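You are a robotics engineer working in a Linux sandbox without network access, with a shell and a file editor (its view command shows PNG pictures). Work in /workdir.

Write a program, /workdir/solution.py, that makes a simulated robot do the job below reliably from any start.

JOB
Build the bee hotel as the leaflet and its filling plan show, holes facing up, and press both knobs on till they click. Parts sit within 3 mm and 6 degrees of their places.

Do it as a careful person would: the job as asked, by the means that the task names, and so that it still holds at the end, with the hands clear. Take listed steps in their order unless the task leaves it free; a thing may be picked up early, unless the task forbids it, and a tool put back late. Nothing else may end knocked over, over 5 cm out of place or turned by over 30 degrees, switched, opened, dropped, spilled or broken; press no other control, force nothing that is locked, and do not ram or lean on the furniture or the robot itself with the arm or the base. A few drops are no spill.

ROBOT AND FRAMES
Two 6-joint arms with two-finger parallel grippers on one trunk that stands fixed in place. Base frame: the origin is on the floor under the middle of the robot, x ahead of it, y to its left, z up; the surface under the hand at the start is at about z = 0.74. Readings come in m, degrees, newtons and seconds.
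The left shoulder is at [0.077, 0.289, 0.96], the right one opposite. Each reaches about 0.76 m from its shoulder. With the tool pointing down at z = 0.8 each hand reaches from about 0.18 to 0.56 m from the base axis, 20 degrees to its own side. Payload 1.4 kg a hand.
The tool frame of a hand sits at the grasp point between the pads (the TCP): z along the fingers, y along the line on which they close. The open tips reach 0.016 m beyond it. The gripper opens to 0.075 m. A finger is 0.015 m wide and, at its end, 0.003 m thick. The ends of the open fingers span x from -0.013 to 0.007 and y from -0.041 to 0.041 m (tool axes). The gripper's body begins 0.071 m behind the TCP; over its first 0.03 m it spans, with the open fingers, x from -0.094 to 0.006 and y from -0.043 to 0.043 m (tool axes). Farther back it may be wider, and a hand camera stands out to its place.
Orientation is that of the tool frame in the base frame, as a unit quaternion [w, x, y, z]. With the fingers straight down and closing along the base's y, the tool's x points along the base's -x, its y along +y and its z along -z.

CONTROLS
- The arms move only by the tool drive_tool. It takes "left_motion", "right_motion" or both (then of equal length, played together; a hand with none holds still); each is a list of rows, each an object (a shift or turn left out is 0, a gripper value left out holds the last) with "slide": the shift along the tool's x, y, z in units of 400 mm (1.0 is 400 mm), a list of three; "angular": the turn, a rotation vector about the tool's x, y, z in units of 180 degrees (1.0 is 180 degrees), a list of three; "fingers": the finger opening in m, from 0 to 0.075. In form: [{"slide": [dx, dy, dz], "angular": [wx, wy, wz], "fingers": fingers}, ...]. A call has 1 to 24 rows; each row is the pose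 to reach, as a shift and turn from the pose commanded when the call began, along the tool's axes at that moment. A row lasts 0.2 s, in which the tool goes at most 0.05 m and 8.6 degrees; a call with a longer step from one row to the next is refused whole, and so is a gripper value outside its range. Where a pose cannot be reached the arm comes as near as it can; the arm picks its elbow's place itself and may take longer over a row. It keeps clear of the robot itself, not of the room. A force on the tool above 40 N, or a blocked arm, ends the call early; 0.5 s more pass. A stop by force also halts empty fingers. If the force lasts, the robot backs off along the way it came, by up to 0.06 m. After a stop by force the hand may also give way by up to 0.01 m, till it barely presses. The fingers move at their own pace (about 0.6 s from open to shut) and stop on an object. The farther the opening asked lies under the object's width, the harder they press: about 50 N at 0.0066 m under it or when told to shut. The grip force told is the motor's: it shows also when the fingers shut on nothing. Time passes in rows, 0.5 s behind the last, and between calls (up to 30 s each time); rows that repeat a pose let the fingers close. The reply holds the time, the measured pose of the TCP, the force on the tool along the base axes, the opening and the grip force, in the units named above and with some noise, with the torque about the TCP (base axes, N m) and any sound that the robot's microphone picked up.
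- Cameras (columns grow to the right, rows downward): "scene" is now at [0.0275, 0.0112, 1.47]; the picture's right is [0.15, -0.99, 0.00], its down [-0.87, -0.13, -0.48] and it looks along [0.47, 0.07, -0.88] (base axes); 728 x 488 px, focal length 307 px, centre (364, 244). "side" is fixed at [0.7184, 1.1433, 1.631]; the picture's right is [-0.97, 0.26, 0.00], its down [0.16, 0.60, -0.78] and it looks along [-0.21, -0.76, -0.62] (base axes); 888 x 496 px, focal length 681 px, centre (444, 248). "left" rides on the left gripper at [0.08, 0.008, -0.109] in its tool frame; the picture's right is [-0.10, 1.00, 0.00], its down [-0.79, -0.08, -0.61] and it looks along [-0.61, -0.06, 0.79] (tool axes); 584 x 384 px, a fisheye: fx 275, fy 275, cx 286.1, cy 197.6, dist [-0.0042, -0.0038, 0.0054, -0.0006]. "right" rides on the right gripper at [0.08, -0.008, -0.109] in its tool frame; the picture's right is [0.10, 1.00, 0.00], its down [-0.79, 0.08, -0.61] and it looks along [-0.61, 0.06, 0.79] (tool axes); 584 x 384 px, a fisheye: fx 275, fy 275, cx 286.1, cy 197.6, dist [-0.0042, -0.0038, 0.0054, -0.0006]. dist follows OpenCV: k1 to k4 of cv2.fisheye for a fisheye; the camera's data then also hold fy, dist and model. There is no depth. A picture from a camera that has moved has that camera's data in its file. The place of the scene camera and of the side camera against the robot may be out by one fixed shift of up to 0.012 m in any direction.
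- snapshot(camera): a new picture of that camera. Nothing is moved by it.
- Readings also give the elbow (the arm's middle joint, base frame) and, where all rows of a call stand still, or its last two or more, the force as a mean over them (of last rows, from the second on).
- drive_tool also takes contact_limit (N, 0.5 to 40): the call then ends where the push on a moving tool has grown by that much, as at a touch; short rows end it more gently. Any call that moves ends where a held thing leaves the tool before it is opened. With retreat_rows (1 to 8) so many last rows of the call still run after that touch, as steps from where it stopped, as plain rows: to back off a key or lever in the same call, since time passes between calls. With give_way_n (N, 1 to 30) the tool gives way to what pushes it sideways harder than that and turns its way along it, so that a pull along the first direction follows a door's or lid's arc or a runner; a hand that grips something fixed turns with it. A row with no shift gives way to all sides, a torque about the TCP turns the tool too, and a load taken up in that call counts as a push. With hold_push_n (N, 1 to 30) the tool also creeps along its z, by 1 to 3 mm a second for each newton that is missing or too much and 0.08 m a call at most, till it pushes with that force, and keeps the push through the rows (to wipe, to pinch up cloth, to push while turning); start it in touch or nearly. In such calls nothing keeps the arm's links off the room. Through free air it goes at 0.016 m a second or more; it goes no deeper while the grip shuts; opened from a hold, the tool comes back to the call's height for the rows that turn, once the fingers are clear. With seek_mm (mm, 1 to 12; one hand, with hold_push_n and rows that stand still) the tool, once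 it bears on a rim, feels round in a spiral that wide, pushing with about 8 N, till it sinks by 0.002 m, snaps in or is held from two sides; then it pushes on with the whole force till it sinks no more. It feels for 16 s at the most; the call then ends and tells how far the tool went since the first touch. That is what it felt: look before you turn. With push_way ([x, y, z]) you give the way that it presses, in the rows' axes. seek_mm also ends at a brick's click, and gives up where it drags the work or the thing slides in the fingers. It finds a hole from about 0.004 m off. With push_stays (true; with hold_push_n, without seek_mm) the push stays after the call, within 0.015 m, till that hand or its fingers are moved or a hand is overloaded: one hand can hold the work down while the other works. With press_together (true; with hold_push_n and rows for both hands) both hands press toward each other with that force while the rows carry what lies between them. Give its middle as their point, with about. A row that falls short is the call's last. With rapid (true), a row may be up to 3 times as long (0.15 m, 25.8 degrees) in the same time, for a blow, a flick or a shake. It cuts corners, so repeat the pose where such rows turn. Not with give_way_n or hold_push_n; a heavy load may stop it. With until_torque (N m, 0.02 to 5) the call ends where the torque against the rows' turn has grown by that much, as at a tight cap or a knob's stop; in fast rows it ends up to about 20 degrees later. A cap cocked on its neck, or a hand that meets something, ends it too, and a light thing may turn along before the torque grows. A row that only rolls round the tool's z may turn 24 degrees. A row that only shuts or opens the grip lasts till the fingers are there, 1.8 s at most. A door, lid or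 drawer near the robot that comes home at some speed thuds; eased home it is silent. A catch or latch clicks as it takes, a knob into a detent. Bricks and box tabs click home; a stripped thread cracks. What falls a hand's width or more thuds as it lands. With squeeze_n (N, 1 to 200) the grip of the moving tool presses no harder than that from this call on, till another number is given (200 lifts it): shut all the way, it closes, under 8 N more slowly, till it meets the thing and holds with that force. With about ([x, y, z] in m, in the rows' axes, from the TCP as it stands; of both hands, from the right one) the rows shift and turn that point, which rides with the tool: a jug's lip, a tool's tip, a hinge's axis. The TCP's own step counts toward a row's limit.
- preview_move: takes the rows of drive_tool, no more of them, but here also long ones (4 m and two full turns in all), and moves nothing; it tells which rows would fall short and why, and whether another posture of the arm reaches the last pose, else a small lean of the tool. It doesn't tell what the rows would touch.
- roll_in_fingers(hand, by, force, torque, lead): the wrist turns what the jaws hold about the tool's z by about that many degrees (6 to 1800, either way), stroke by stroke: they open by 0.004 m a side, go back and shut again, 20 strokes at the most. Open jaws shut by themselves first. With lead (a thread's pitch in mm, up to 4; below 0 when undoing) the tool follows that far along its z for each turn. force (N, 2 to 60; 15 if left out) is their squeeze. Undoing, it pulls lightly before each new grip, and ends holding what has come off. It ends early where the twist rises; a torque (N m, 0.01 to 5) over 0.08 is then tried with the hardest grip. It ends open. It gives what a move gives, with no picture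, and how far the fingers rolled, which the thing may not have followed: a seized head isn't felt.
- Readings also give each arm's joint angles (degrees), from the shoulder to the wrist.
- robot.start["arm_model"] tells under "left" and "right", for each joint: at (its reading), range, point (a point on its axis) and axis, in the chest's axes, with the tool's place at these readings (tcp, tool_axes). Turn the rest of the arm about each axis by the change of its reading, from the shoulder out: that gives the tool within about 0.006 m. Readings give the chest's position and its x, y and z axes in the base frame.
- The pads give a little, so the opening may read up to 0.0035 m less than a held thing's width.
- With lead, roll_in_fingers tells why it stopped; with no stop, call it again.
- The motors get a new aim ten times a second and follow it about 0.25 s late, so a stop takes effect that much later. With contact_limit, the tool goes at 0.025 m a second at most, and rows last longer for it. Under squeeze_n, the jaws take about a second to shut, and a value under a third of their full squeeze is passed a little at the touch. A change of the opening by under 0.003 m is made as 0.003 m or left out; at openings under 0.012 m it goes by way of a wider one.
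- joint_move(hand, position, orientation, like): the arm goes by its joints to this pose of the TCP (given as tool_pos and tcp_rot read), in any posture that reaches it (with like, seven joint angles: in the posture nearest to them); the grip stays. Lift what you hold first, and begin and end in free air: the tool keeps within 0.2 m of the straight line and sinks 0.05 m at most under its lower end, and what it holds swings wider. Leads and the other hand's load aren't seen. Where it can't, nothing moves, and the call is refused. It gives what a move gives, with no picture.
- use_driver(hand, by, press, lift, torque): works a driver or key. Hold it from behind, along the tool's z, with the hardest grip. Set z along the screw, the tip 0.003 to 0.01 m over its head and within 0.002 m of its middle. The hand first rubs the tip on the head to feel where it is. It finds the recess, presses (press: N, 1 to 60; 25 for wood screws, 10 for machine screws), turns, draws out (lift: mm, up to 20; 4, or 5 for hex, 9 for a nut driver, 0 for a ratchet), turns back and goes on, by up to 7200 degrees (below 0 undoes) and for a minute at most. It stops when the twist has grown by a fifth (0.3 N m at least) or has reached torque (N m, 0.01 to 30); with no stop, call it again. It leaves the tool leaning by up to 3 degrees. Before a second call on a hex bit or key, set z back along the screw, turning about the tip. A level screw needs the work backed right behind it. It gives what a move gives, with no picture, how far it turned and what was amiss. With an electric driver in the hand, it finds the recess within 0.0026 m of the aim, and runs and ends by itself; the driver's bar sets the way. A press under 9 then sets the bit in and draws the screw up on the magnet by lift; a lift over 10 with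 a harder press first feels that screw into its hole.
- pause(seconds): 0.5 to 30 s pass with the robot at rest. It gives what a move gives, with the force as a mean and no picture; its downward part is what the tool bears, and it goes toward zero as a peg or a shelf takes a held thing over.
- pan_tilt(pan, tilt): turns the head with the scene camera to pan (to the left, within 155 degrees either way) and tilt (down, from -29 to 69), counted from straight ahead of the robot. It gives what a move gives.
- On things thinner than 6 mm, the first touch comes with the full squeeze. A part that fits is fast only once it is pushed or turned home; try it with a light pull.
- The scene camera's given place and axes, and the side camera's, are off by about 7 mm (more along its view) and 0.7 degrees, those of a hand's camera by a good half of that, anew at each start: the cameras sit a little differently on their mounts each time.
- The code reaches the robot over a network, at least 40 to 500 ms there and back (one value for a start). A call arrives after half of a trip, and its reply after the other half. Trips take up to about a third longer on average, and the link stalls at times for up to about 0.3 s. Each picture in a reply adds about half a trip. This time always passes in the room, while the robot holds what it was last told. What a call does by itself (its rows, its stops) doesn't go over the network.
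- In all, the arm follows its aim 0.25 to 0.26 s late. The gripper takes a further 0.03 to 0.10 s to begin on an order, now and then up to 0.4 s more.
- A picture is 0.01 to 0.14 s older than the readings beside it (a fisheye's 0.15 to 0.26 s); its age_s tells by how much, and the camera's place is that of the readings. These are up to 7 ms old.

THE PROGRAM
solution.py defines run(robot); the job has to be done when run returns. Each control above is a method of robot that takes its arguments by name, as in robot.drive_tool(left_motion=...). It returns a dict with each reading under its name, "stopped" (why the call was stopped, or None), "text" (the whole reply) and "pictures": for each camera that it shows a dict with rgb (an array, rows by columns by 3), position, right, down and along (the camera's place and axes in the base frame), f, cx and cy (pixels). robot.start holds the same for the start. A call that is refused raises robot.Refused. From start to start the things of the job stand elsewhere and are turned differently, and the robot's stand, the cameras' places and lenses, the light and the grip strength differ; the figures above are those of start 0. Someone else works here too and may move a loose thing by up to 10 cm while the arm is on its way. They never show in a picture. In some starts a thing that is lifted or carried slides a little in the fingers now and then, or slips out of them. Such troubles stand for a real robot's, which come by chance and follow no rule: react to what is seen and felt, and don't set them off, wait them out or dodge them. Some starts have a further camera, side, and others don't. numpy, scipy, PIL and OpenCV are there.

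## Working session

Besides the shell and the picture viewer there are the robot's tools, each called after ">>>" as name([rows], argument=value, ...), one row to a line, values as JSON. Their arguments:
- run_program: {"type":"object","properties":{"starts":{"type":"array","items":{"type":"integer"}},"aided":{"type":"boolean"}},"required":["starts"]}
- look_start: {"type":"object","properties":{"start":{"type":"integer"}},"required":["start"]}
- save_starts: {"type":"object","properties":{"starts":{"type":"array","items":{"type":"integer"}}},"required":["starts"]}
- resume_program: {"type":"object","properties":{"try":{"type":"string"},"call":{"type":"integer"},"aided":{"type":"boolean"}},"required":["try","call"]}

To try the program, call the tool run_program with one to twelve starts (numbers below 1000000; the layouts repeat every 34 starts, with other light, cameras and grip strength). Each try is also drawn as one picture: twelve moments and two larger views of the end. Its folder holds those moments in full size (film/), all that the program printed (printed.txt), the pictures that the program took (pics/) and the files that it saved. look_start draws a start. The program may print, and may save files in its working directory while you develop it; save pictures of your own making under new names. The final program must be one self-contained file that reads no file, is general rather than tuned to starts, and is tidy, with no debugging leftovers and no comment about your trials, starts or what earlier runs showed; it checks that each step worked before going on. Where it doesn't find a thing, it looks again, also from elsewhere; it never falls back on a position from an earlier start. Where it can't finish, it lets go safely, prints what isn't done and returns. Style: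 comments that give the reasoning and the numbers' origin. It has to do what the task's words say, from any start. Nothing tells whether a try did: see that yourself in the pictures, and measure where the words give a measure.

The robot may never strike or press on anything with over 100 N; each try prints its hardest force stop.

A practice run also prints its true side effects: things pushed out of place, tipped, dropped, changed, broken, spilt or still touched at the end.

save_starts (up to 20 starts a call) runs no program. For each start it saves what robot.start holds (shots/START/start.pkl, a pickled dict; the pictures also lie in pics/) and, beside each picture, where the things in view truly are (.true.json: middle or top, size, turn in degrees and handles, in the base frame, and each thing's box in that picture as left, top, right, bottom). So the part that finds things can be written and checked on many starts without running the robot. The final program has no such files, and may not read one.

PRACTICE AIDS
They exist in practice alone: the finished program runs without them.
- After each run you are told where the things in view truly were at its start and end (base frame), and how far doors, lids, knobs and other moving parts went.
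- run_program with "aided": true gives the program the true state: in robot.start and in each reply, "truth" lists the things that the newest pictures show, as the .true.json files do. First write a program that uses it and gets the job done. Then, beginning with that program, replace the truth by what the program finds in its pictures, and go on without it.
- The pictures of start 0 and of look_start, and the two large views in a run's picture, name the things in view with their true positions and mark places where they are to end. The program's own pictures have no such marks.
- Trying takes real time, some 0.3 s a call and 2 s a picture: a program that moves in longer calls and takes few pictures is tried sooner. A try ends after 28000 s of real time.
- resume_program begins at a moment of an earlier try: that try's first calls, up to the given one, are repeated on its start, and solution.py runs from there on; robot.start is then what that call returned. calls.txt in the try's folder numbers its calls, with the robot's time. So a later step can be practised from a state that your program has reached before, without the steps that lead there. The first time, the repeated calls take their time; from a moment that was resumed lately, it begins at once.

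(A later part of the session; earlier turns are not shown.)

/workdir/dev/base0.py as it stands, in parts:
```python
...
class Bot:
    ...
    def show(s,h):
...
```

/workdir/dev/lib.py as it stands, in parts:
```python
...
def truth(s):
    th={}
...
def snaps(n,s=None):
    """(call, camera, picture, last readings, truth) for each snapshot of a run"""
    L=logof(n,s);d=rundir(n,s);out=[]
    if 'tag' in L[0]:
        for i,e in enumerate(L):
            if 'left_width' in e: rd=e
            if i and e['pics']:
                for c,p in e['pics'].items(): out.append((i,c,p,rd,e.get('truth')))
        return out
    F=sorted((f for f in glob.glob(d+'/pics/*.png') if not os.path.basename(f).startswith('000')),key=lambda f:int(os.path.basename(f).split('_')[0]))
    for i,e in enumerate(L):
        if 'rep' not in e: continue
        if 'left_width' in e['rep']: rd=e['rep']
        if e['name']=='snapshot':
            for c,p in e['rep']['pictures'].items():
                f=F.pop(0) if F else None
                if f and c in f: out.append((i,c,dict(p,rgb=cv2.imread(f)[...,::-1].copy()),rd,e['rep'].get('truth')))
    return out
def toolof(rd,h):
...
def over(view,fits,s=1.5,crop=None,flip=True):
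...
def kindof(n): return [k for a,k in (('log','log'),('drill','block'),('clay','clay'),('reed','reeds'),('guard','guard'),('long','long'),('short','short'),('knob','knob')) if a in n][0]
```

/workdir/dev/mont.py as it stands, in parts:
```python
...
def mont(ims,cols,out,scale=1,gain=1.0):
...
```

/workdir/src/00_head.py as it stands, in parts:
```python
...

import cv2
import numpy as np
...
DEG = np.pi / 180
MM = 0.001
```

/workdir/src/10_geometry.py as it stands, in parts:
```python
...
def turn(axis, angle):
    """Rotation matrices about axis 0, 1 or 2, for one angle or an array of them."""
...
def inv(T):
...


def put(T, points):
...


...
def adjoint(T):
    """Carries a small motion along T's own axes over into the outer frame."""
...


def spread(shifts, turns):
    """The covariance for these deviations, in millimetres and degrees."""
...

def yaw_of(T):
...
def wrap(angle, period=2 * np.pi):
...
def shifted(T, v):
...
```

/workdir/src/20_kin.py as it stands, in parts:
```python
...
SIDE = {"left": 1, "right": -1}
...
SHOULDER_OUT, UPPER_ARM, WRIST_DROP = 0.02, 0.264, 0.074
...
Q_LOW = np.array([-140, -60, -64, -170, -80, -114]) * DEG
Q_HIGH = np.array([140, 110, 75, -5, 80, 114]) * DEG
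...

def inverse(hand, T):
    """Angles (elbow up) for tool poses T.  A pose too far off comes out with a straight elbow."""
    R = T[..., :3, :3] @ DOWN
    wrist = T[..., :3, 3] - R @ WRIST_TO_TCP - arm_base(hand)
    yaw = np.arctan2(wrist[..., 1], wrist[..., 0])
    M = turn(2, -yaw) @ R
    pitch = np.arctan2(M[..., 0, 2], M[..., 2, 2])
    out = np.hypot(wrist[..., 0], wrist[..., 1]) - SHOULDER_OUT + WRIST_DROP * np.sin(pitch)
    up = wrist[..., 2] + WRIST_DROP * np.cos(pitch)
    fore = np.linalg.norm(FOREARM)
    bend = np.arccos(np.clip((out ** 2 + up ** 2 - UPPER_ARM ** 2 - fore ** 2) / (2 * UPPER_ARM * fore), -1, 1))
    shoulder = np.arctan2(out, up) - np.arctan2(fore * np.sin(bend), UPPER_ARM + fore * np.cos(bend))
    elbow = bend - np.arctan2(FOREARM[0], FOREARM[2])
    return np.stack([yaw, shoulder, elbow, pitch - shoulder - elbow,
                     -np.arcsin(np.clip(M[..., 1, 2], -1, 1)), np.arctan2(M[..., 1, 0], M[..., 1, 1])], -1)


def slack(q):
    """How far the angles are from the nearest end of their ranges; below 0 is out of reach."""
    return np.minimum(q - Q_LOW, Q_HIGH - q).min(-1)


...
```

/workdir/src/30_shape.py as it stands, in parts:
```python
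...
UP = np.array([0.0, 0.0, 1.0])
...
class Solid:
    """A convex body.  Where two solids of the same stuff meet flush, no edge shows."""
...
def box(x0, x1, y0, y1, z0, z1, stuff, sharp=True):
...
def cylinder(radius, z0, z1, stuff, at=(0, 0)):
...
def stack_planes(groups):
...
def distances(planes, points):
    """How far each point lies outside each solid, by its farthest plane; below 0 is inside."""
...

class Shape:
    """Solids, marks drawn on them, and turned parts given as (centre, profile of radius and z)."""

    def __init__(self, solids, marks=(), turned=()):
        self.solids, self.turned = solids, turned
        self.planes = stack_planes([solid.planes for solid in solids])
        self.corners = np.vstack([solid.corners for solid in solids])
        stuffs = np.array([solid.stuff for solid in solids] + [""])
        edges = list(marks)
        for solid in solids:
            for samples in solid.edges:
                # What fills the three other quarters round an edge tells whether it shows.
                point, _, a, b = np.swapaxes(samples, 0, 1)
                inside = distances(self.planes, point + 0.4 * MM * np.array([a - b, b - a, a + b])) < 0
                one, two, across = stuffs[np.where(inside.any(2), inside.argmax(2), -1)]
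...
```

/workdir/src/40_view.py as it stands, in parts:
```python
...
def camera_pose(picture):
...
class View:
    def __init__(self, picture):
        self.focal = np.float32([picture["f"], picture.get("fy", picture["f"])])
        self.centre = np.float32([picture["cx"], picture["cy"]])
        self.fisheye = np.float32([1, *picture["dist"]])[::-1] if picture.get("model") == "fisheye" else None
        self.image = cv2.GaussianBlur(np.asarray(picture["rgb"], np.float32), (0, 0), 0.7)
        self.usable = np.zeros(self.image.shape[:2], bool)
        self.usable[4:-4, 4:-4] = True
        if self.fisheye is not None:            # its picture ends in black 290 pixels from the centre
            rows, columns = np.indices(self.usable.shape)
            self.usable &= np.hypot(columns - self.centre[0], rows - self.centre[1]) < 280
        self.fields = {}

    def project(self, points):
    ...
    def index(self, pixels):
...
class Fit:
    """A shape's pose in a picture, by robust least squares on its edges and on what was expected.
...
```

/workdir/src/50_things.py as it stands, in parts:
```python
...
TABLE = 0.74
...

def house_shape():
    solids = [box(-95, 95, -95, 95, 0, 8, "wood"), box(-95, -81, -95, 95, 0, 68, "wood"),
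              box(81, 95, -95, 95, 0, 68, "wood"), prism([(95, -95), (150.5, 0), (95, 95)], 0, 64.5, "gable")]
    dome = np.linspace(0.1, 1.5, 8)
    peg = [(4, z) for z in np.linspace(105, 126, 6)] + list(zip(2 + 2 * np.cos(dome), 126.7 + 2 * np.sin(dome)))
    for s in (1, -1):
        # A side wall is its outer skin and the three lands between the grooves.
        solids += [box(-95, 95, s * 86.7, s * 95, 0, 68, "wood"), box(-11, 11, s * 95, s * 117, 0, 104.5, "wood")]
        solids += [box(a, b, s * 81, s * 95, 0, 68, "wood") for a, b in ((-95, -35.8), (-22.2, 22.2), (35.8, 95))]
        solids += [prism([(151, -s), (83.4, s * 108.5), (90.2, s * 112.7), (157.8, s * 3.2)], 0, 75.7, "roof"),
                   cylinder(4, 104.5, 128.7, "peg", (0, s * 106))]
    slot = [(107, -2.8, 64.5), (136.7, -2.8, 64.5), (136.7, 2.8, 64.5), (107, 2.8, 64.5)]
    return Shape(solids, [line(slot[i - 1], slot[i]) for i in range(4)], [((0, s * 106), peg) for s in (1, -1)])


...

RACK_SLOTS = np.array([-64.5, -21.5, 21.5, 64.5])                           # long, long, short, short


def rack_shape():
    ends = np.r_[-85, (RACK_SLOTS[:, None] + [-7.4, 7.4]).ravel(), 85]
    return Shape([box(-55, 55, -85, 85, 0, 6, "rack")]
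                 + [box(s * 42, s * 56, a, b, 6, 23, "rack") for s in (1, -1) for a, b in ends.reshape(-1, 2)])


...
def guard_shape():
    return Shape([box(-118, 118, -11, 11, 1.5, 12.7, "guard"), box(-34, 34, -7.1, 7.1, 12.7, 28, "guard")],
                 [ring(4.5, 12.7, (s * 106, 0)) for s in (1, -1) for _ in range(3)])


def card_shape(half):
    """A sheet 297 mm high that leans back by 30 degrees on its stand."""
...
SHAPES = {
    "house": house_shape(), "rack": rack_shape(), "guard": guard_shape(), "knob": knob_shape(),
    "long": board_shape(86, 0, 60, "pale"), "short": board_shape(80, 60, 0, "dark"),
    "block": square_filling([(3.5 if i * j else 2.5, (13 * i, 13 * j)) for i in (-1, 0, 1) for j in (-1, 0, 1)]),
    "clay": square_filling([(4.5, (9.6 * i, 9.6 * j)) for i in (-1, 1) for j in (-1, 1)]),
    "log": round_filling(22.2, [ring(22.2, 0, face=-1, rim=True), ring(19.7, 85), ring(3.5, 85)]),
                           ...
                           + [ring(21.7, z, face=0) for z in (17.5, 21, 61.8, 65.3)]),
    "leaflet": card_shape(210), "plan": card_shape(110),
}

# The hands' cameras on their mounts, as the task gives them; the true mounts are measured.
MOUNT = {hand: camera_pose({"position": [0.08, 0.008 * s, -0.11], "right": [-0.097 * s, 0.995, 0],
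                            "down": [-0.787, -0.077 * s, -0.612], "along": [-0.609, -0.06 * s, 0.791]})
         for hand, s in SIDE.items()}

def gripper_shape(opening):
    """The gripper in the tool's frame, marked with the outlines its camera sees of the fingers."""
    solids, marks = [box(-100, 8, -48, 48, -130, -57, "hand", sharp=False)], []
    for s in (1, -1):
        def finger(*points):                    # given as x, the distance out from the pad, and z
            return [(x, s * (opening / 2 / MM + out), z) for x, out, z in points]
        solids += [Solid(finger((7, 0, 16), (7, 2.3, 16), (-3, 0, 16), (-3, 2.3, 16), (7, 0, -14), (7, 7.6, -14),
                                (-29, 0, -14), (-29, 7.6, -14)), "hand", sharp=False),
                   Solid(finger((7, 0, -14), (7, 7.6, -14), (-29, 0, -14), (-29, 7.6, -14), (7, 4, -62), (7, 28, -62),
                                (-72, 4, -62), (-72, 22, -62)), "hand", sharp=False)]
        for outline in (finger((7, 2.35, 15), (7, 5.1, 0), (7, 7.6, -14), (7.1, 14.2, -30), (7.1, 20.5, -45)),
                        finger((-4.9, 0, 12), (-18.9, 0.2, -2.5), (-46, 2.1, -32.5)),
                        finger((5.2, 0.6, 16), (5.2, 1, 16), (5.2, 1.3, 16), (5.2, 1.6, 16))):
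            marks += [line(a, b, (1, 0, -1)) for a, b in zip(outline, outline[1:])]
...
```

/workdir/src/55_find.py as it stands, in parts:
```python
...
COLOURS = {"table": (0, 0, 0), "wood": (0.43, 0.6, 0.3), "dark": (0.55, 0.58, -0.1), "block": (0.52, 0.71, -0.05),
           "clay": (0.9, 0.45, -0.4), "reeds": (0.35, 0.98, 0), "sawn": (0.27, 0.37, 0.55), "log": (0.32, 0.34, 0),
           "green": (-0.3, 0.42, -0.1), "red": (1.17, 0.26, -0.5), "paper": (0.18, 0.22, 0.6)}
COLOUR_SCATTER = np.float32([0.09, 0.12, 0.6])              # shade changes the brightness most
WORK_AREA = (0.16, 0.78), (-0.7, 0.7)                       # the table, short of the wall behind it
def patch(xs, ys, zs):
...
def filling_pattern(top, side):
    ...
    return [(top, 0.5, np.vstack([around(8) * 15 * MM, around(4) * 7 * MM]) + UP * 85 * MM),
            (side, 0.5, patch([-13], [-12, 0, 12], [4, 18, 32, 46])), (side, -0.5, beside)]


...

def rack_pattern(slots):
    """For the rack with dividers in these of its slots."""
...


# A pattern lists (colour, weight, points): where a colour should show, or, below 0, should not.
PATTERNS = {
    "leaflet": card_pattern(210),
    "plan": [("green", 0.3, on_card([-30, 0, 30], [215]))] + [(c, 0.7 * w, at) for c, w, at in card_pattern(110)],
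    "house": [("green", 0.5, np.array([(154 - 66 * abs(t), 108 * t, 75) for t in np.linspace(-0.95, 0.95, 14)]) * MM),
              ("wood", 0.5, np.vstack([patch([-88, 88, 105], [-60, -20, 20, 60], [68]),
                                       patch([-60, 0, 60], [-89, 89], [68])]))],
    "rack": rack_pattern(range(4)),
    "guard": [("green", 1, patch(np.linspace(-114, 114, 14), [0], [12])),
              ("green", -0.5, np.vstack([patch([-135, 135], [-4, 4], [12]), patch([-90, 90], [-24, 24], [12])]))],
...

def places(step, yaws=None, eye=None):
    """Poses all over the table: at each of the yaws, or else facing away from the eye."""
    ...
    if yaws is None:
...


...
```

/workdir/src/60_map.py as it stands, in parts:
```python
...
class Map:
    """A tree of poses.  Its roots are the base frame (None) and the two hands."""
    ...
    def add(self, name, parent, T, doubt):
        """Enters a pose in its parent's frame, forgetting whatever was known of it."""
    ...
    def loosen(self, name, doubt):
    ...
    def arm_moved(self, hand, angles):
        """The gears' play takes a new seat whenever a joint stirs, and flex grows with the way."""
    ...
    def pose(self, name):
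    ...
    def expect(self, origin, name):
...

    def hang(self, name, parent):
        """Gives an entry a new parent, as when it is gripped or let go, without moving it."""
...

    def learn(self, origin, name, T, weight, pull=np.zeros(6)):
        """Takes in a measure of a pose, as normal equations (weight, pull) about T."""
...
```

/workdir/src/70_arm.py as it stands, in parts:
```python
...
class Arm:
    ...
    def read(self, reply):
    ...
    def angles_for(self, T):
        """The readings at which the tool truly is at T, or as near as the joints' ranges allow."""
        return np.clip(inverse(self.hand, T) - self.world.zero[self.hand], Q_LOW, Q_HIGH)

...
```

View /workdir/tmp/a.png

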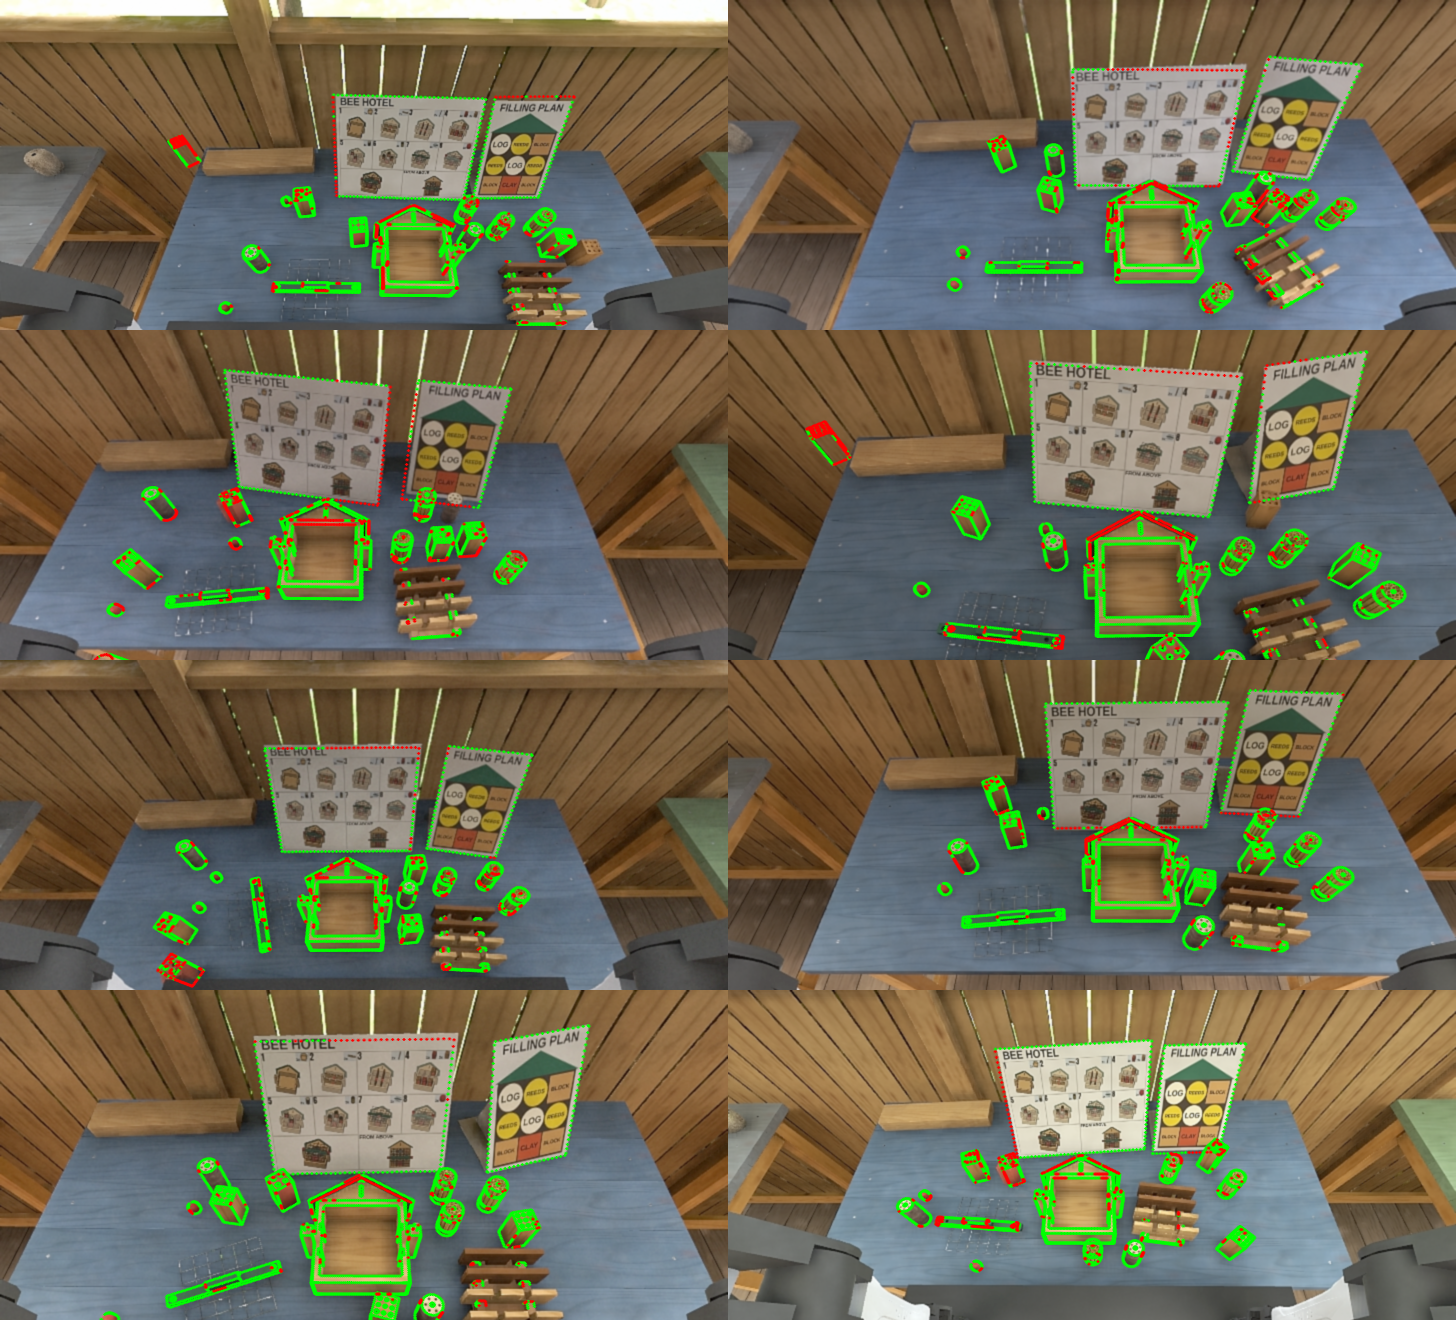

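```bash
cd /workdir && python3 - <<'E'
import re
def sub(f,a,b,c=1):
    s=open(f).read(); assert a in s,(f,a); open(f,'w').write(s.replace(a,b,c))
sub('src/00_head.py','import cv2','import functools\nimport itertools\n\nimport cv2')
# kinematics: keep the elbow bent by drawing the wrist in
sub('src/20_kin.py','''def inverse(hand, T):
    """Angles (elbow up) for tool poses T.  A pose too far off comes out with a straight elbow."""''','''def inverse(hand, T, least_bend=0.0):
    """Angles (elbow up) for tool poses T.  A pose too far off is drawn in, at the same height."""''')
sub('src/20_kin.py','''    bend = np.arccos''','''    longest = UPPER_ARM ** 2 + fore ** 2 + 2 * UPPER_ARM * fore * np.cos(least_bend)
    out = np.minimum(out, np.sqrt(np.maximum(longest - up ** 2, 0)))
    bend = np.arccos''')
sub('src/20_kin.py','''def slack(q):''','''def nearest_angles(hand, T):
    """Angles for T where it can be reached; else the hand comes in, or swings forward, as it must."""
    return np.clip(inverse(hand, T, 14 * DEG), Q_LOW, Q_HIGH)


def slack(q):''')
sub('src/30_shape.py','''    """Solids, marks drawn on them, and turned parts given as (centre, profile of radius and z)."""

    def __init__(self, solids, marks=(), turned=()):
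        self.solids, self.turned = solids, turned
        self.planes = stack_planes([solid.planes for solid in solids])
        self.corners = np.vstack([solid.corners for solid in solids])''','''    """Solids, marks drawn on them, turned parts given as (centre, profile of radius and z), and
    sheer solids, which hide nothing but must not be hit."""

    def __init__(self, solids, marks=(), turned=(), sheer=()):
        self.solids, self.turned = solids, turned
        self.planes = stack_planes([solid.planes for solid in solids])
        self.bulk = stack_planes([solid.planes for solid in (*solids, *sheer)])
        self.corners = np.vstack([solid.corners for solid in (*solids, *sheer)])''')
sub('src/50_things.py','''for s in (1, -1) for _ in range(3)])''','''for s in (1, -1) for _ in range(3)],
                 sheer=[box(-89, 89, -89, 89, 0, 2, "mesh", sharp=False)])''')
sub('src/50_things.py','''def rack_shape():
    ends = np.r_[-85, (RACK_SLOTS[:, None] + [-7.4, 7.4]).ravel(), 85]
    return Shape([box(-55, 55, -85, 85, 0, 6, "rack")]
                 + [box(s * 42, s * 56, a, b, 6, 23, "rack") for s in (1, -1) for a, b in ends.reshape(-1, 2)])''','''@functools.lru_cache(None)
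def rack_shape(dividers=()):
    """The rack, with these dividers standing in it."""
    ends = np.r_[-85, (np.array([*RACK_SLOTS.values()])[:, None] + [-7.4, 7.4]).ravel(), 85]
    return Shape([box(-55, 55, -85, 85, 0, 6, "rack")]
                 + [box(s * 42, s * 56, a, b, 6, 23, "rack") for s in (1, -1) for a, b in ends.reshape(-1, 2)]
                 + [Solid(solid.corners / MM + [0, RACK_SLOTS[name], 6], solid.stuff)
                    for name in dividers for solid in SHAPES[kind_of(name)].solids])''')
sub('src/50_things.py','''RACK_SLOTS = np.array([-64.5, -21.5, 21.5, 64.5])                           # long, long, short, short''','''RACK_SLOTS = {"long 1": -64.5, "long 2": -21.5, "short 1": 21.5, "short 2": 64.5}''')
sub('src/50_things.py','''def house_shape():''','''def kind_of(name):
    return name.split()[0]


def house_shape():''')
sub('src/50_things.py','''    "leaflet": card_shape(210), "plan": card_shape(110),
''','''    "leaflet": card_shape(210), "plan": card_shape(110),
    # The robot's own deck, and the room that it keeps free round each arm's foot.
    "robot": Shape([box(-70, 163, -425, 425, 810, 865, "robot", sharp=False)],
                   sheer=[cylinder(78, 865, 1100, "robot", (60, 300 * s)) for s in (1, -1)]),
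''')
sub('src/50_things.py','''def gripper_shape(opening):
    """The gripper in the tool's frame, marked with the outlines its camera sees of the fingers."""''','''@functools.lru_cache(None)
def gripper_shape(opening):
    """In the tool's frame: the gripper, and the outlines that its camera sees of the fingers."""''')
s=open('src/55_find.py').read()
a=s.index('def rack_pattern');b=s.index('# A pattern lists')
s=s[:a]+'''def board_pattern(name, y=0, z=0):
    return [("wood" if kind_of(name) == "long" else "dark", 1,
             patch([-76, -60, -46, -12, 0, 12, 46, 60, 76], [y], [z + 59]))]


def rack_pattern(dividers):
    tops = [(colour, 1 / len(dividers), points) for name in dividers
            for colour, _, points in board_pattern(name, RACK_SLOTS[name], 6)]
    return (tops or [("wood", 1, patch([-48, 48], [-78, -43, 0, 43, 78], [23]))]) + [
        ("table", 0.2, patch([-100, 100], [-64, -21, 21, 64], [65]))]


'''+s[b:]
s=s.replace('''    "rack": rack_pattern(range(4)),
''','''    "long": board_pattern("long") + [("wood", -1, patch([-100, 100], [-4, 4], [59]))],
    "short": board_pattern("short") + [("dark", -1, patch([-94, 94], [-4, 4], [59]))],
''')
s=s.replace('''(side, 0.5, patch([-13], [-12, 0, 12], [4, 18, 32, 46])), (side, -0.5, beside)]''','''(side, 0.5, patch([-13], [-12, 0, 12], [4, 18, 32, 46])), (side, -0.3, beside), ("table", 0.2, beside)]''')
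a=s.index('def places');
s=s[:a]+'''def table_points(step):
    return patch(*[np.arange(a / MM, b / MM, step) for a, b in WORK_AREA], [TABLE / MM])


def facing_away(points, eye):
    return pose(points, turn(2, np.arctan2(points[..., 1] - eye[1], points[..., 0] - eye[0])))


class Colours:
    """How much each pixel of a view looks like each colour.  Poses are in the base frame."""

    def __init__(self, view, camera):
        self.view, self.camera = view, camera
        table = self.pixels(table_points(15))
        light = np.log(view.image + 6)                      # the offset tames the grain in the dark
        samples = light[table][view.usable[table]]
        blueness = samples[:, 2] - samples[:, 0]
        light = light - np.median(samples[blueness > np.percentile(blueness, 90) - 0.1], 0)
        self.shades = light @ np.float32([[1, 0, 0], [-1, 1, 1], [0, -1, 0]]) / COLOUR_SCATTER
        self.claimed = np.zeros(view.usable.shape, np.uint8)
        self.maps = {}

    def pixels(self, points):
        return self.view.index(self.view.project(put(inv(self.camera), points)))

    def likeness(self, colour, points):
        """From 0 to 1.  What cannot be seen, or belongs to a thing already found, says little."""
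        if colour not in self.maps:
            off = self.shades - np.float32(COLOURS[colour]) / COLOUR_SCATTER
            self.maps[colour] = np.where(self.view.usable, np.exp(-(off * off).sum(2) / 2), 0.2)
        pixels = self.pixels(points)
        return np.minimum(self.maps[colour][pixels], 1 - 0.65 * self.claimed[pixels])

    def claim(self, shape, T):
        for solid in shape.solids:
            pixels = self.view.project(put(inv(self.camera) @ T, solid.corners))
            cv2.fillConvexPoly(self.claimed, cv2.convexHull(pixels.clip(-2e3, 2e3).round().astype(np.int32)), 1)

    def scores(self, pattern, poses):
        return sum(weight * self.likeness(colour, put(poses, points)).mean(-1) for colour, weight, points in pattern)

    def best(self, pattern, poses):
        """The likeliest of the poses, best first, and their scores.  The first colour sifts them."""
        colour, _, points = pattern[0]
        first = self.likeness(colour, put(poses, points[::3])).mean(-1)
        poses = poses[np.argsort(-first)[:len(poses) // 12]]
        scores = self.scores(pattern, poses)
        order = np.argsort(-scores)[:1500]
        return poses[order], scores[order]
'''
open('src/55_find.py','w').write(s)
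sub('src/70_arm.py','''        return np.clip(inverse(self.hand, T) - self.world.zero[self.hand], Q_LOW, Q_HIGH)''','''        return np.clip(inverse(self.hand, T, 10 * DEG) - self.world.zero[self.hand], Q_LOW, Q_HIGH)''')
E
cat > src/65_eyes.py <<'E'
# ---------------------------------------------------------------------------------------------
# Looking: keeps the map true to what the cameras show.
# ---------------------------------------------------------------------------------------------

# Large things come first, since they hide the small ones and share their colours.
KIT = ["leaflet", "plan", "house", "rack", *RACK_SLOTS, "guard", "clay", "reeds 1", "reeds 2", "reeds 3",
       "log 1", "log 2", "block 1", "block 2", "block 3", "knob 1", "knob 2"]
SYMMETRY = {"long": 2, "short": 2, "guard": 2, "block": 4, "clay": 4, "log": 24, "reeds": 24, "knob": 24}
GOOD_MATCH = 0.55                               # true fits reach 0.7 to 0.95, false ones about 0.3


def is_small(name):
    return SYMMETRY.get(kind_of(name), 1) > 2


def on_table(name, shift, yaw):
    """The doubt of a thing that stands level, in millimetres and degrees."""
    return spread((shift, shift, 0.4), (0.2, 0.2, 0.2 if SYMMETRY.get(kind_of(name)) == 24 else yaw))


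class Eyes:
    def __init__(self, robot, world, arms):
        self.robot, self.world, self.arms = robot, world, arms
        self.known = ["robot"]
        world.add("robot", None, np.eye(4), spread(0, 0))
        for hand in SIDE:                       # the mounts' errors are twice as large along the view
            world.add(hand + " camera", hand, MOUNT[hand], spread((4, 4, 8), 0.45))
        self.head_turned = True

    def turn_head(self, pan, tilt):
        self.robot.pan_tilt(pan=pan, tilt=tilt)
        self.head_turned = True

    def picture(self, camera):
        picture = self.robot.snapshot(camera=camera)["pictures"][camera]
        view = View(picture, camera + " camera")
        if camera == "scene" and self.head_turned:
            self.world.add(view.camera, None, camera_pose(picture), spread((10, 10, 15), 0.9))
            self.head_turned = False
        return view

    def held_by(self, holder):
        return tuple(name for name in self.known if self.world.parent[name] == holder)

    def shape(self, name):
        """The rack hardly shows under its dividers, so they are fitted with it."""
        return rack_shape(self.held_by(name)) if name == "rack" else SHAPES[kind_of(name)]

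    def bodies(self, without=()):
        return [(SHAPES[kind_of(name)], self.world.pose(name)) for name in self.known if name not in without]

    def screens(self, view, without):
        back = inv(self.world.pose(view.camera))
        grippers = [(gripper_shape(round(arm.width, 3))[0], arm.tool) for arm in self.arms.values()]
        return [(shape, back @ T, 1.5 * MM) for shape, T in self.bodies(without) + grippers]

    def take_in(self, view, name, fit):
        """No shape is modelled perfectly: a fit is held no truer than 0.6 % of its distance."""
        ray = np.r_[inv(fit.pose)[:3, 3], 0, 0, 0]
        blur = spread(0.15, 0.2) + 0.006 ** 2 * np.outer(ray, ray)
        soften = np.linalg.inv(np.eye(6) + fit.weight @ blur)
        self.world.learn(view.camera, name, fit.pose, soften @ fit.weight, soften @ fit.pull)

    def fit(self, view, name, leeway):
        expected, doubt = self.world.expect(view.camera, name)
        without = (name, *self.held_by(name)) if name == "rack" else (name,)
        return Fit(view, self.shape(name), expected, 2 * doubt + leeway + spread(0.7, 0.4), self.screens(view, without))

    def measure(self, view, name, *leeways):
        """Looks for a thing where it is expected, and allowing for each of the leeways in which it
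        may have shifted.  A shift is believed only if it fits clearly better."""
        best, best_leeway = self.fit(view, name, 0), 0
        for leeway in leeways:
            if best.match < 0.85:
                fit = self.fit(view, name, leeway)
                if fit.match > best.match + 0.06:
                    best, best_leeway = fit, leeway
        note_fit(self, view, name, best, best_leeway)  #dbg
        if best.match < GOOD_MATCH:
            return False
        self.world.loosen(name, best_leeway)
        self.take_in(view, name, best)
        return True

    def measure_fingers(self, view, hand):
        """The fingers' outlines tell how the camera truly sits on its mount."""
        expected, doubt = self.world.expect(view.camera, hand)
        fit = Fit(view, gripper_shape(round(self.arms[hand].width, 4))[1], expected, doubt + spread(0.5, 0.3))
        note_fit(self, view, hand, fit, 0)  #dbg
        if fit.match >= GOOD_MATCH:
            self.take_in(view, hand, fit)

    def measure_around(self, view):
        """Refines the things near a hand that only the scene camera has seen so far."""
        places = {name: self.world.expect(view.camera, name) for name in self.known[1:]}
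        for name in sorted(places, key=lambda name: np.linalg.norm(places[name][0][:3, 3])):
            T, doubt = places[name]
            in_view = view.usable[view.index(view.project(T[:3, 3]))] and np.linalg.norm(T[:3, 3]) < 0.42
            own_doubt = np.trace(self.world.own_doubt(name)[:2, :2])
            if in_view and own_doubt > (3 * MM) ** 2 and name not in ("leaflet", "plan") and not self.world.parent[name]:
                self.measure(view, name)

    def pattern(self, name):
        if name == "rack":
            return rack_pattern(self.held_by(name) if name in self.known else RACK_SLOTS)
        return PATTERNS[kind_of(name)]

    def still_there(self, view, colours, name):
        T = self.world.pose(name)
        T = facing_away(T[:3, 3], colours.camera[:3, 3]) if is_small(name) else T
        nearby = pose(patch([-5, 0, 5], [-5, 0, 5], [0])) @ T
        return colours.scores(self.pattern(name), nearby).max() > 0.4 and self.fit(view, name, spread(2, 1)).match > 0.5

    def find(self, view, colours, name, doubtful):
        """Searches the whole table for a thing: by colour first, then by the edges of the best few."""
        if is_small(name):
            poses = facing_away(table_points(5), colours.camera[:3, 3])
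        else:
            poses = pose(table_points(12)[:, None], turn(2, np.arange(0, 360, 10) * DEG)).reshape(-1, 4, 4)
        poses, scores = colours.best(self.pattern(name), poses)
        without = {*doubtful, *(part for holder in doubtful for part in self.held_by(holder))}
        middles = poses[:, None, :3, 3] + 12 * MM * UP
        free = (clearance(self.bodies(without), middles) > (6 if kind_of(name) == "knob" else 14) * MM) & (scores > 0.25)
        shape = rack_shape(tuple(RACK_SLOTS)) if name == "rack" and name not in self.known else self.shape(name)
        doubt = on_table(name, 6, 25 if is_small(name) else 4)
        best, best_merit = None, 0
        while free.any() and scores[free][0] + 0.6 > best_merit + 0.1:
            T, score = poses[free][0], scores[free][0]
            expected, camera_doubt = self.world.expect_at(view.camera, T)
            fit = Fit(view, shape, expected, doubt + np.diag(np.diag(camera_doubt) * [0, 0, 1, 1, 1, 0]),
                      self.screens(view, without))
            if fit.match > GOOD_MATCH - 0.1 and score + 0.6 * fit.match > best_merit:
                best, best_merit = (T, fit), score + 0.6 * fit.match
            free &= np.linalg.norm(poses[:, :3, 3] - T[:3, 3], axis=1) > 25 * MM
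        if best is None:
            return False
        T, fit = best
        seen = self.world.pose(view.camera) @ fit.pose
        self.world.add(name, None, pose(T[:3, 3], turn(2, yaw_of(seen))), on_table(name, 100, 30))
        self.take_in(view, name, fit)
        note_fit(self, view, name, fit, best_merit)  #dbg
        if name == "rack" and name not in self.known:
            for divider, y in RACK_SLOTS.items():           # a slot leaves a board a millimetre of play
                self.world.add(divider, name, pose([0, y * MM, 6 * MM]), spread((3, 0.8, 0.3), (1.5, 0.2, 0.5)))
                self.known.append(divider)
        if name not in self.known:
            self.known.append(name)
        return True

    def survey(self, camera="scene"):
        """Checks that all that stands on the table is where it was, and looks for what is not."""
        view = self.picture(camera)
        colours = Colours(view, self.world.pose(view.camera))
        doubtful = []
        for name in KIT:
            if name not in self.known or not (self.world.parent[name] or self.still_there(view, colours, name)):
                doubtful.append(name)
            elif self.world.parent[name] not in doubtful:
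                colours.claim(SHAPES[kind_of(name)], self.world.pose(name))
        for name in list(doubtful):
            in_rack = name in self.held_by("rack")
            if in_rack or self.find(view, colours, name, doubtful):
                doubtful.remove(name)
                colours.camera = self.world.pose(view.camera)
                for part in (name, *self.held_by(name)):
                    colours.claim(SHAPES[kind_of(part)], self.world.pose(part))
        return doubtful


E
python3 - <<'E'
def sub(f,a,b,c=1):
    s=open(f).read(); assert a in s,(f,a); open(f,'w').write(s.replace(a,b,c))
import os;os.chdir('/workdir')
sub('src/40_view.py','''    def __init__(self, picture):
''','''    def __init__(self, picture, camera=None):
        self.camera = camera
''')
sub('src/60_map.py','''    def hang(self''','''    def expect_at(self, origin, T):
        """The same for a pose that is given in the base frame."""
        sway = adjoint(inv(T)) @ self.sway(origin)
        return inv(self.pose(origin)) @ T, sway @ self.cov @ sway.T

    def own_doubt(self, name):
        return self.cov[self.slot[name], self.slot[name]]

    def hang(self''')
sub('src/30_shape.py','''class Shape:''','''def clearance(bodies, points, radii=0.0):
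    """The least gap (up to 30 mm) between the bodies and each set of balls along the last axis."""
    gaps = np.full(points.shape[:-1], 30 * MM) + radii
    for shape, T in bodies:
        reach = np.max(radii) + 30 * MM
        corners = put(T, shape.corners)
        near = ((points > corners.min(0) - reach) & (points < corners.max(0) + reach)).all(-1)
        if near.any():
            gaps[near] = np.minimum(gaps[near], distances(shape.bulk, put(inv(T), points[near])).min(-1))
    return (gaps - radii).min(-1)


class Shape:''')
E
cat > tmp/det.py <<'E'
exec(open('/workdir/dev/lib.py').read())
class FakeArm:
    def __init__(s,w,h): s.width=.075;s.w=w;s.h=h
    tool=property(lambda s:s.w.pose(s.h))
class FakeRobot:
    def snapshot(s,camera): return {'pictures':{camera:s.p}}
def note_fit(e,view,name,fit,lw):
    OUT.append(f'{name[:2]}{fit.match:.2f}'+(f'/{lw:.2f}' if np.ndim(lw)==0 and lw else '*' if np.ndim(lw) else ''));FITS.append(fit);VIEW[:]=[view]
def errs(e,th):
    r=[]
    for n in e.known:
        tt=[t for t in th if kindof(t['name'])==kind_of(n)]
        if tt:
            T=e.world.pose(n);t=min(tt,key=lambda t:np.hypot(*(np.array(t['centre'][:2])-T[:2,3])))
            r.append(f"{n[:2]}{np.hypot(*(np.array(t['centre'][:2])-T[:2,3]))*1000:.0f}"+(f"/{wrap(yaw_of(T)-t['yaw']*DEG,2*np.pi/SYMMETRY[kind_of(n)])/DEG:.0f}" if SYMMETRY[kind_of(n)]<24 else ''))
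    return ' '.join(r)
if __name__=='__main__':
  ims=[];VIEW=[];W={}
  for n,ss in ((9,[2,3,5,9,22,23,25]),(10,[34,35,36,38,39,42,44,45])):
    for s in ss:
        w=Map();R=FakeRobot();e=Eyes(R,w,{h:FakeArm(w,h) for h in SIDE});th=truth(s%34);OUT=[];FITS=[]
        sn=snaps(n,s)
        def at(x):
            R.p=x[2]
            for h in SIDE: w.arm_moved(h,inverse(h,toolof(x[3],h)))
        at([x for x in sn if x[1]=='scene'][0]);t0=time.time();miss=e.survey();t1=time.time()
        print(s,'%.1fs'%(t1-t0),miss,' '.join(OUT));print('   ',errs(e,th));OUT=[]
        miss=e.survey();print('    again %.1fs'%(time.time()-t1),miss,' '.join(OUT))
        if n==10:
            for x in sn:
                if x[1] in SIDE:
                    OUT=[];FITS=[];at(x);v=e.picture(x[1]);e.measure_fingers(v,x[1]);e.measure(v,'house');e.measure_around(v);print('   ',x[1],' '.join(OUT),(w.zero[x[1]]/DEG).round(1));ims.append(over(v,FITS,1))
            print('   ',errs(e,th))
        W[s]={n:w.pose(n) for n in e.known}
  pickle.dump(W,open('tmp/layouts.pkl','wb'))
  mont(ims[:12],3,'tmp/a.png',1)
E
python3 tmp/det.py
```

```text
2 4.2s [] le0.94/1.36 pl1.00/1.47 ho0.81/1.13 ra0.91/1.21 gu0.95/1.27 cl1.00/1.56 re0.94/1.32 re0.90/1.26 re0.92/1.23 lo0.98/1.55 lo0.90/1.25 bl0.87/1.48 bl0.97/1.42 bl0.93/1.34 kn0.97/1.35 kn1.00/1.36
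    lo7/-0 lo7/-0 sh7/-0 sh7/-0 gu4/-1 cl4/-0 re9 re6 re7 lo3 lo6 bl6/1 bl8/-0 bl8/0 kn6 kn2
    again 1.2s [] 
3 3.1s [] le0.75/1.14 pl0.90/1.13 ho0.80/1.06 ra0.89/1.40 gu0.93/1.21 cl0.93/1.45 re0.86/1.32 re0.80/1.28 re0.88/1.25 lo0.85/1.20 lo0.75/0.90 bl0.82/1.40 bl0.96/1.35 bl0.91/1.28 kn0.91/1.46 kn0.73/1.36
    lo6/-0 lo6/-0 sh6/-0 sh6/-0 gu8/-0 cl8/-1 re6 re6 re6 lo10 lo7 bl10/1 bl6/0 bl6/0 kn9 kn10
    again 1.1s [] 
5 4.3s [] le0.98/1.21 pl0.74/1.01 ho0.87/1.28 ra0.87/1.37 gu0.93/1.19 cl0.54/1.18 re0.84/1.32 re0.90/1.22 re0.88/1.17 lo0.91/1.46 lo0.89/0.96 bl0.94/1.55 bl0.93/1.51 bl0.96/1.41 kn0.85/1.35 kn0.95/1.33
    lo14/-1 lo14/-1 sh14/-1 sh13/-1 gu10/-0 cl13/43 re15 re15 re15 lo9 lo17 bl8/0 bl15/-0 bl16/-1 kn12 kn7
    again 1.4s [] 
9 3.5s [] le0.84/1.28 pl0.91/1.28 ho0.85/1.22 ra0.86/1.25 gu0.92/1.47 cl0.90/1.31 re0.95/1.48 re0.85/1.32 re0.94/1.36 lo0.84/1.40 lo0.94/1.14 bl0.97/1.61 bl0.56/1.32 bl0.92/1.26 kn1.00/1.36 kn1.00/1.26
    lo6/-0 lo5/-0 sh5/-0 sh6/-0 gu3/0 cl4/1 re5 re6 re5 lo5 lo4 bl5/-1 bl14/-38 bl6/0 kn3 kn2
    again 1.3s [] 
22 3.6s [] le0.85/1.31 pl0.82/1.30 ho0.88/1.13 ra0.83/1.24 gu0.88/1.22 cl0.64/1.07 re0.84/1.26 re0.84/1.28 re0.88/1.24 lo0.91/1.51 lo0.90/1.33 bl0.84/1.59 bl0.93/1.38 bl0.89/1.34 kn1.00/1.46 kn1.00/1.25
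    lo4/-0 lo4/-0 sh4/-0 sh4/-0 gu2/-0 cl12/38 re5 re4 re3 lo3 lo5 bl3/1 bl4/0 bl4/-0 kn3 kn2
    again 1.3s [] 
23 3.6s [] le0.80/1.02 pl0.86/1.21 ho0.87/1.14 ra0.89/1.20 gu0.74/1.11 cl0.92/1.39 re0.95/1.36 re0.93/1.35 re0.83/1.14 lo0.87/1.43 lo0.89/1.41 bl1.00/1.44 bl0.93/1.30 bl0.89/1.22 kn1.00/1.15 kn0.90/0.93
    lo5/-0 lo4/-0 sh5/-0 sh4/-0 gu15/0 cl2/0 re3 re3 re2 lo3 lo4 bl4/-1 bl3/-1 bl1/-0 kn3 kn2
    again 1.3s [] kn1.00/1.09 kn0.93/0.96
25 3.5s [] le0.83/1.22 pl0.83/1.15 ho0.87/1.34 ra0.88/1.48 gu0.97/1.43 cl0.92/1.37 re0.90/1.32 re0.93/1.36 re0.91/1.25 lo0.84/1.28 lo0.85/1.22 bl0.69/1.30 bl0.93/1.36 bl0.98/1.31 kn0.97/1.45 kn0.87/1.16
    lo7/0 lo7/0 sh7/0 sh7/0 gu8/-0 cl8/0 re7 re7 re7 lo7 lo6 bl21/30 bl7/0 bl7/0 kn8 kn8
    again 1.2s [] 
34 3.4s [] le0.82/1.19 pl0.94/1.29 ho0.90/1.18 ra0.93/1.32 gu0.89/1.23 cl0.60/1.25 re0.93/1.37 re0.86/1.27 re0.92/1.19 lo0.98/1.46 lo0.82/1.33 bl0.97/1.58 bl0.81/1.49 bl0.90/1.28 kn0.90/1.32 kn0.94/1.23
    lo7/-1 lo7/-1 sh7/-1 sh7/-1 gu10/-1 cl20/38 re6 re11 re7 lo12 lo8 bl6/-1 bl11/1 bl7/-1 kn12 kn10
    again 1.2s [] 
    left le0.93 ho0.84 ho0.84 cl0.13 re0.87 [-0.2  0.4  0.1  1.5  0.6 -0.5]
    right ri0.96 ho0.85 ra0.89 lo0.91 re0.86 re0.84 [-0.9 -0.3  0.5 -0.7  1.4 -3.1]
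    lo1/1 lo2/1 sh2/1 sh3/1 gu9/1 cl4/39 re5 re4 re3 lo11 lo1 bl4/0 bl10/2 bl6/1 kn13 kn9
35 3.7s [] le0.76/1.02 pl0.78/1.23 ho0.85/1.10 ra0.84/1.42 gu0.96/1.38 cl0.98/1.46 re0.90/1.26 re0.90/1.24 re0.75/0.92 lo0.94/1.41 lo0.90/1.29 bl0.89/1.56 bl0.99/1.50 bl0.58/1.07 kn0.97/1.40 kn0.92/1.30
    lo10/-0 lo10/-0 sh10/-0 sh10/-0 gu9/0 cl8/-0 re10 re9 re11 lo7 lo10 bl7/1 bl10/-1 bl20/-30 kn9 kn9
    again 1.2s [] 
    left le0.90 ho0.80 kn1.00 cl0.89 lo0.92 [ 0.5 -0.2 -0.1  0.4 -1.1  2.4]
    right ri0.94 ho0.77 ho0.77 bl0.42 re0.89 lo0.98 [-0.2 -0.6  0.6 -1.7  2.4 -0.2]
    lo5/-0 lo5/-0 sh5/-0 sh5/-0 gu6/1 cl6/-0 re4 re5 re6 lo7 lo5 bl8/1 bl5/-1 bl16/-30 kn8 kn6
36 4.4s [] le1.00/1.50 pl1.00/1.45 ho0.81/1.10 ra0.86/1.17 gu0.96/1.26 cl0.98/1.52 re0.87/1.33 re0.86/1.28 re0.85/1.24 lo0.92/1.49 lo0.90/1.29 bl0.90/1.54 bl0.96/1.41 bl0.98/1.39 kn0.97/1.39 kn1.00/1.34
    lo10/1 lo10/1 sh9/1 sh9/1 gu8/0 cl7/-0 re7 re7 re6 lo7 lo8 bl7/-0 bl9/-0 bl10/1 kn7 kn7
    again 1.1s [] 
    left le0.74 ho0.93 gu0.69 bl0.85 kn1.00 [-0.5  0.3  0.1  1.5  2.6 -1.1]
    right ri0.99 ho0.76 re0.80 [ 0.9 -0.1  0.2 -1.  -0.3  3.8]
    lo5/1 lo5/1 sh6/1 sh6/1 gu5/1 cl5/0 re6 re8 re7 lo7 lo5 bl8/1 bl8/0 bl9/2 kn10 kn9
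38 3.6s [] le0.99/1.24 pl0.97/1.15 ho0.85/1.22 ra0.90/1.35 gu0.97/1.34 cl0.93/1.50 re0.90/1.33 re0.89/1.27 re0.85/1.20 lo0.97/1.53 lo0.84/1.39 bl0.91/1.47 bl0.97/1.49 bl0.72/1.08 kn0.77/1.20 kn0.86/1.06
    lo3/1 lo4/1 sh3/1 sh3/1 gu3/0 cl3/1 re5 re3 re3 lo5 lo1 bl5/1 bl4/0 bl26/31 kn4 kn6
    again 1.2s [] 
    left le0.93 ho0.84 cl0.91 kn0.97 [ 0.7  0.3  0.1  1.5 -1.6  2.4]
    right ri0.93 ho0.83 bl0.95 re0.84 lo0.85 re0.80 [ 0.8  0.3  0.6  1.8 -0.   4.3]
    lo15/-1 lo14/-1 sh15/-1 sh15/-1 gu6/-1 cl4/-1 re17 re14 re11 lo4 lo11 bl3/-1 bl14/-1 bl22/29 kn1 kn7
39 3.7s [] le1.00/1.41 pl1.00/1.29 ho0.90/1.40 ra0.90/1.32 gu0.96/1.30 cl0.53/1.25 re0.91/1.28 re0.94/1.25 re0.80/1.17 lo0.91/1.44 lo0.94/1.13 bl0.97/1.56 bl0.95/1.43 bl0.99/1.43 kn1.00/1.43 kn1.00/1.36
    lo9/-0 lo10/-0 sh10/-0 sh9/-0 gu9/0 cl11/42 re10 re9 re22 lo10 lo9 bl9/-0 bl9/1 bl9/0 kn9 kn10
    again 1.4s [] cl0.91/1.42
    left le0.85 ho0.85 kn1.00 ho0.85 [-0.4 -0.   0.1  0.1  2.  -0.8]
    right ri0.93 ho0.84 ra0.83 bl0.99 bl0.90 re0.89 [-0.   0.4 -0.2  1.6 -1.2 -1.3]
    lo5/-1 lo5/-1 sh5/-1 sh5/-1 gu4/0 cl3/-0 re6 re4 re21 lo2 lo6 bl2/-0 bl5/1 bl6/-0 kn2 kn4
42 3.6s [] le0.83/1.18 pl0.85/1.12 ho0.84/1.23 ra0.83/1.35 gu0.88/1.32 cl0.85/1.41 re0.86/1.35 re0.92/1.34 re0.84/1.11 lo0.88/1.47 lo0.89/1.35 bl0.92/1.58 bl0.90/1.55 bl0.93/1.42 kn1.00/1.50 kn0.86/1.40
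    lo9/1 lo9/1 sh9/1 sh10/1 gu13/1 cl14/-1 re12 re14 re14 lo15 lo11 bl15/1 bl9/0 bl10/-1 kn16 kn18
    again 1.2s [] 
    left le0.97 ho0.84 cl0.96 kn1.00 [ 0.1  0.1  0.2  1.8  2.5 -0.6]
    right ri0.93 ho0.83 bl0.84 lo0.95 re0.79 [-0.2  0.8  0.   3.6 -0.9 -0.3]
    lo15/-0 lo15/-0 sh15/-0 sh15/-0 gu11/-0 cl12/-1 re15 re18 re17 lo11 lo14 bl9/-0 bl13/-0 bl15/-2 kn10 kn10
44 3.8s [] le0.74/1.03 pl0.86/1.27 ho0.87/1.23 ra0.79/1.28 gu0.89/1.21 cl0.83/1.09 re0.84/1.21 re0.78/1.21 re0.85/1.18 lo0.95/1.47 lo0.85/1.41 bl0.93/1.51 bl0.85/1.35 bl0.86/1.26 kn0.85/1.10 kn0.82/0.93
    lo2/1 lo3/1 sh2/1 sh3/1 gu2/1 cl4/0 re4 re2 re6 lo2 lo1 bl4/0 bl5/4 bl4/-0 kn4 kn6
    again 1.2s [] 
    left le0.91 ho0.84 gu0.78 [-0.  -0.1 -0.  -1.2  1.6  1.1]
    right ri0.85 ho0.85 bl0.97 ho0.85 [ 0.7  0.9 -0.1  2.8 -2.3  0.8]
    lo15/-1 lo15/-1 sh15/-1 sh14/-1 gu2/-2 cl7/-2 re19 re14 re21 lo8 lo9 bl20/-2 bl9/2 bl16/-2 kn7 kn6
45 2.8s [] le0.83/1.36 pl0.83/1.21 ho0.89/1.22 ra0.88/1.47 gu0.92/1.31 cl0.91/1.47 re0.93/1.31 re0.92/1.28 re0.92/1.15 lo0.93/1.41 lo0.86/1.23 bl0.84/1.50 bl0.89/1.45 bl0.89/1.40 kn1.00/1.39 kn1.00/1.30
    lo9/1 lo10/1 sh10/1 sh10/1 gu2/1 cl5/0 re12 re9 re11 lo4 lo10 bl6/1 bl13/1 bl8/0 kn8 kn7
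    again 1.1s [] 
    left le0.99 ho0.85 lo0.94 cl0.83 [ 0.2 -0.2 -0.1 -0.8  1.   1.2]
    right ri0.94 ho0.81 bl0.93 lo0.88 ho0.81 [-0.4  0.4 -0.5  0.2 -1.1 -2.5]
    lo5/0 lo5/0 sh5/0 sh4/0 gu3/0 cl2/0 re4 re4 re3 lo2 lo4 bl1/0 bl6/1 bl4/0 kn1 kn3
```

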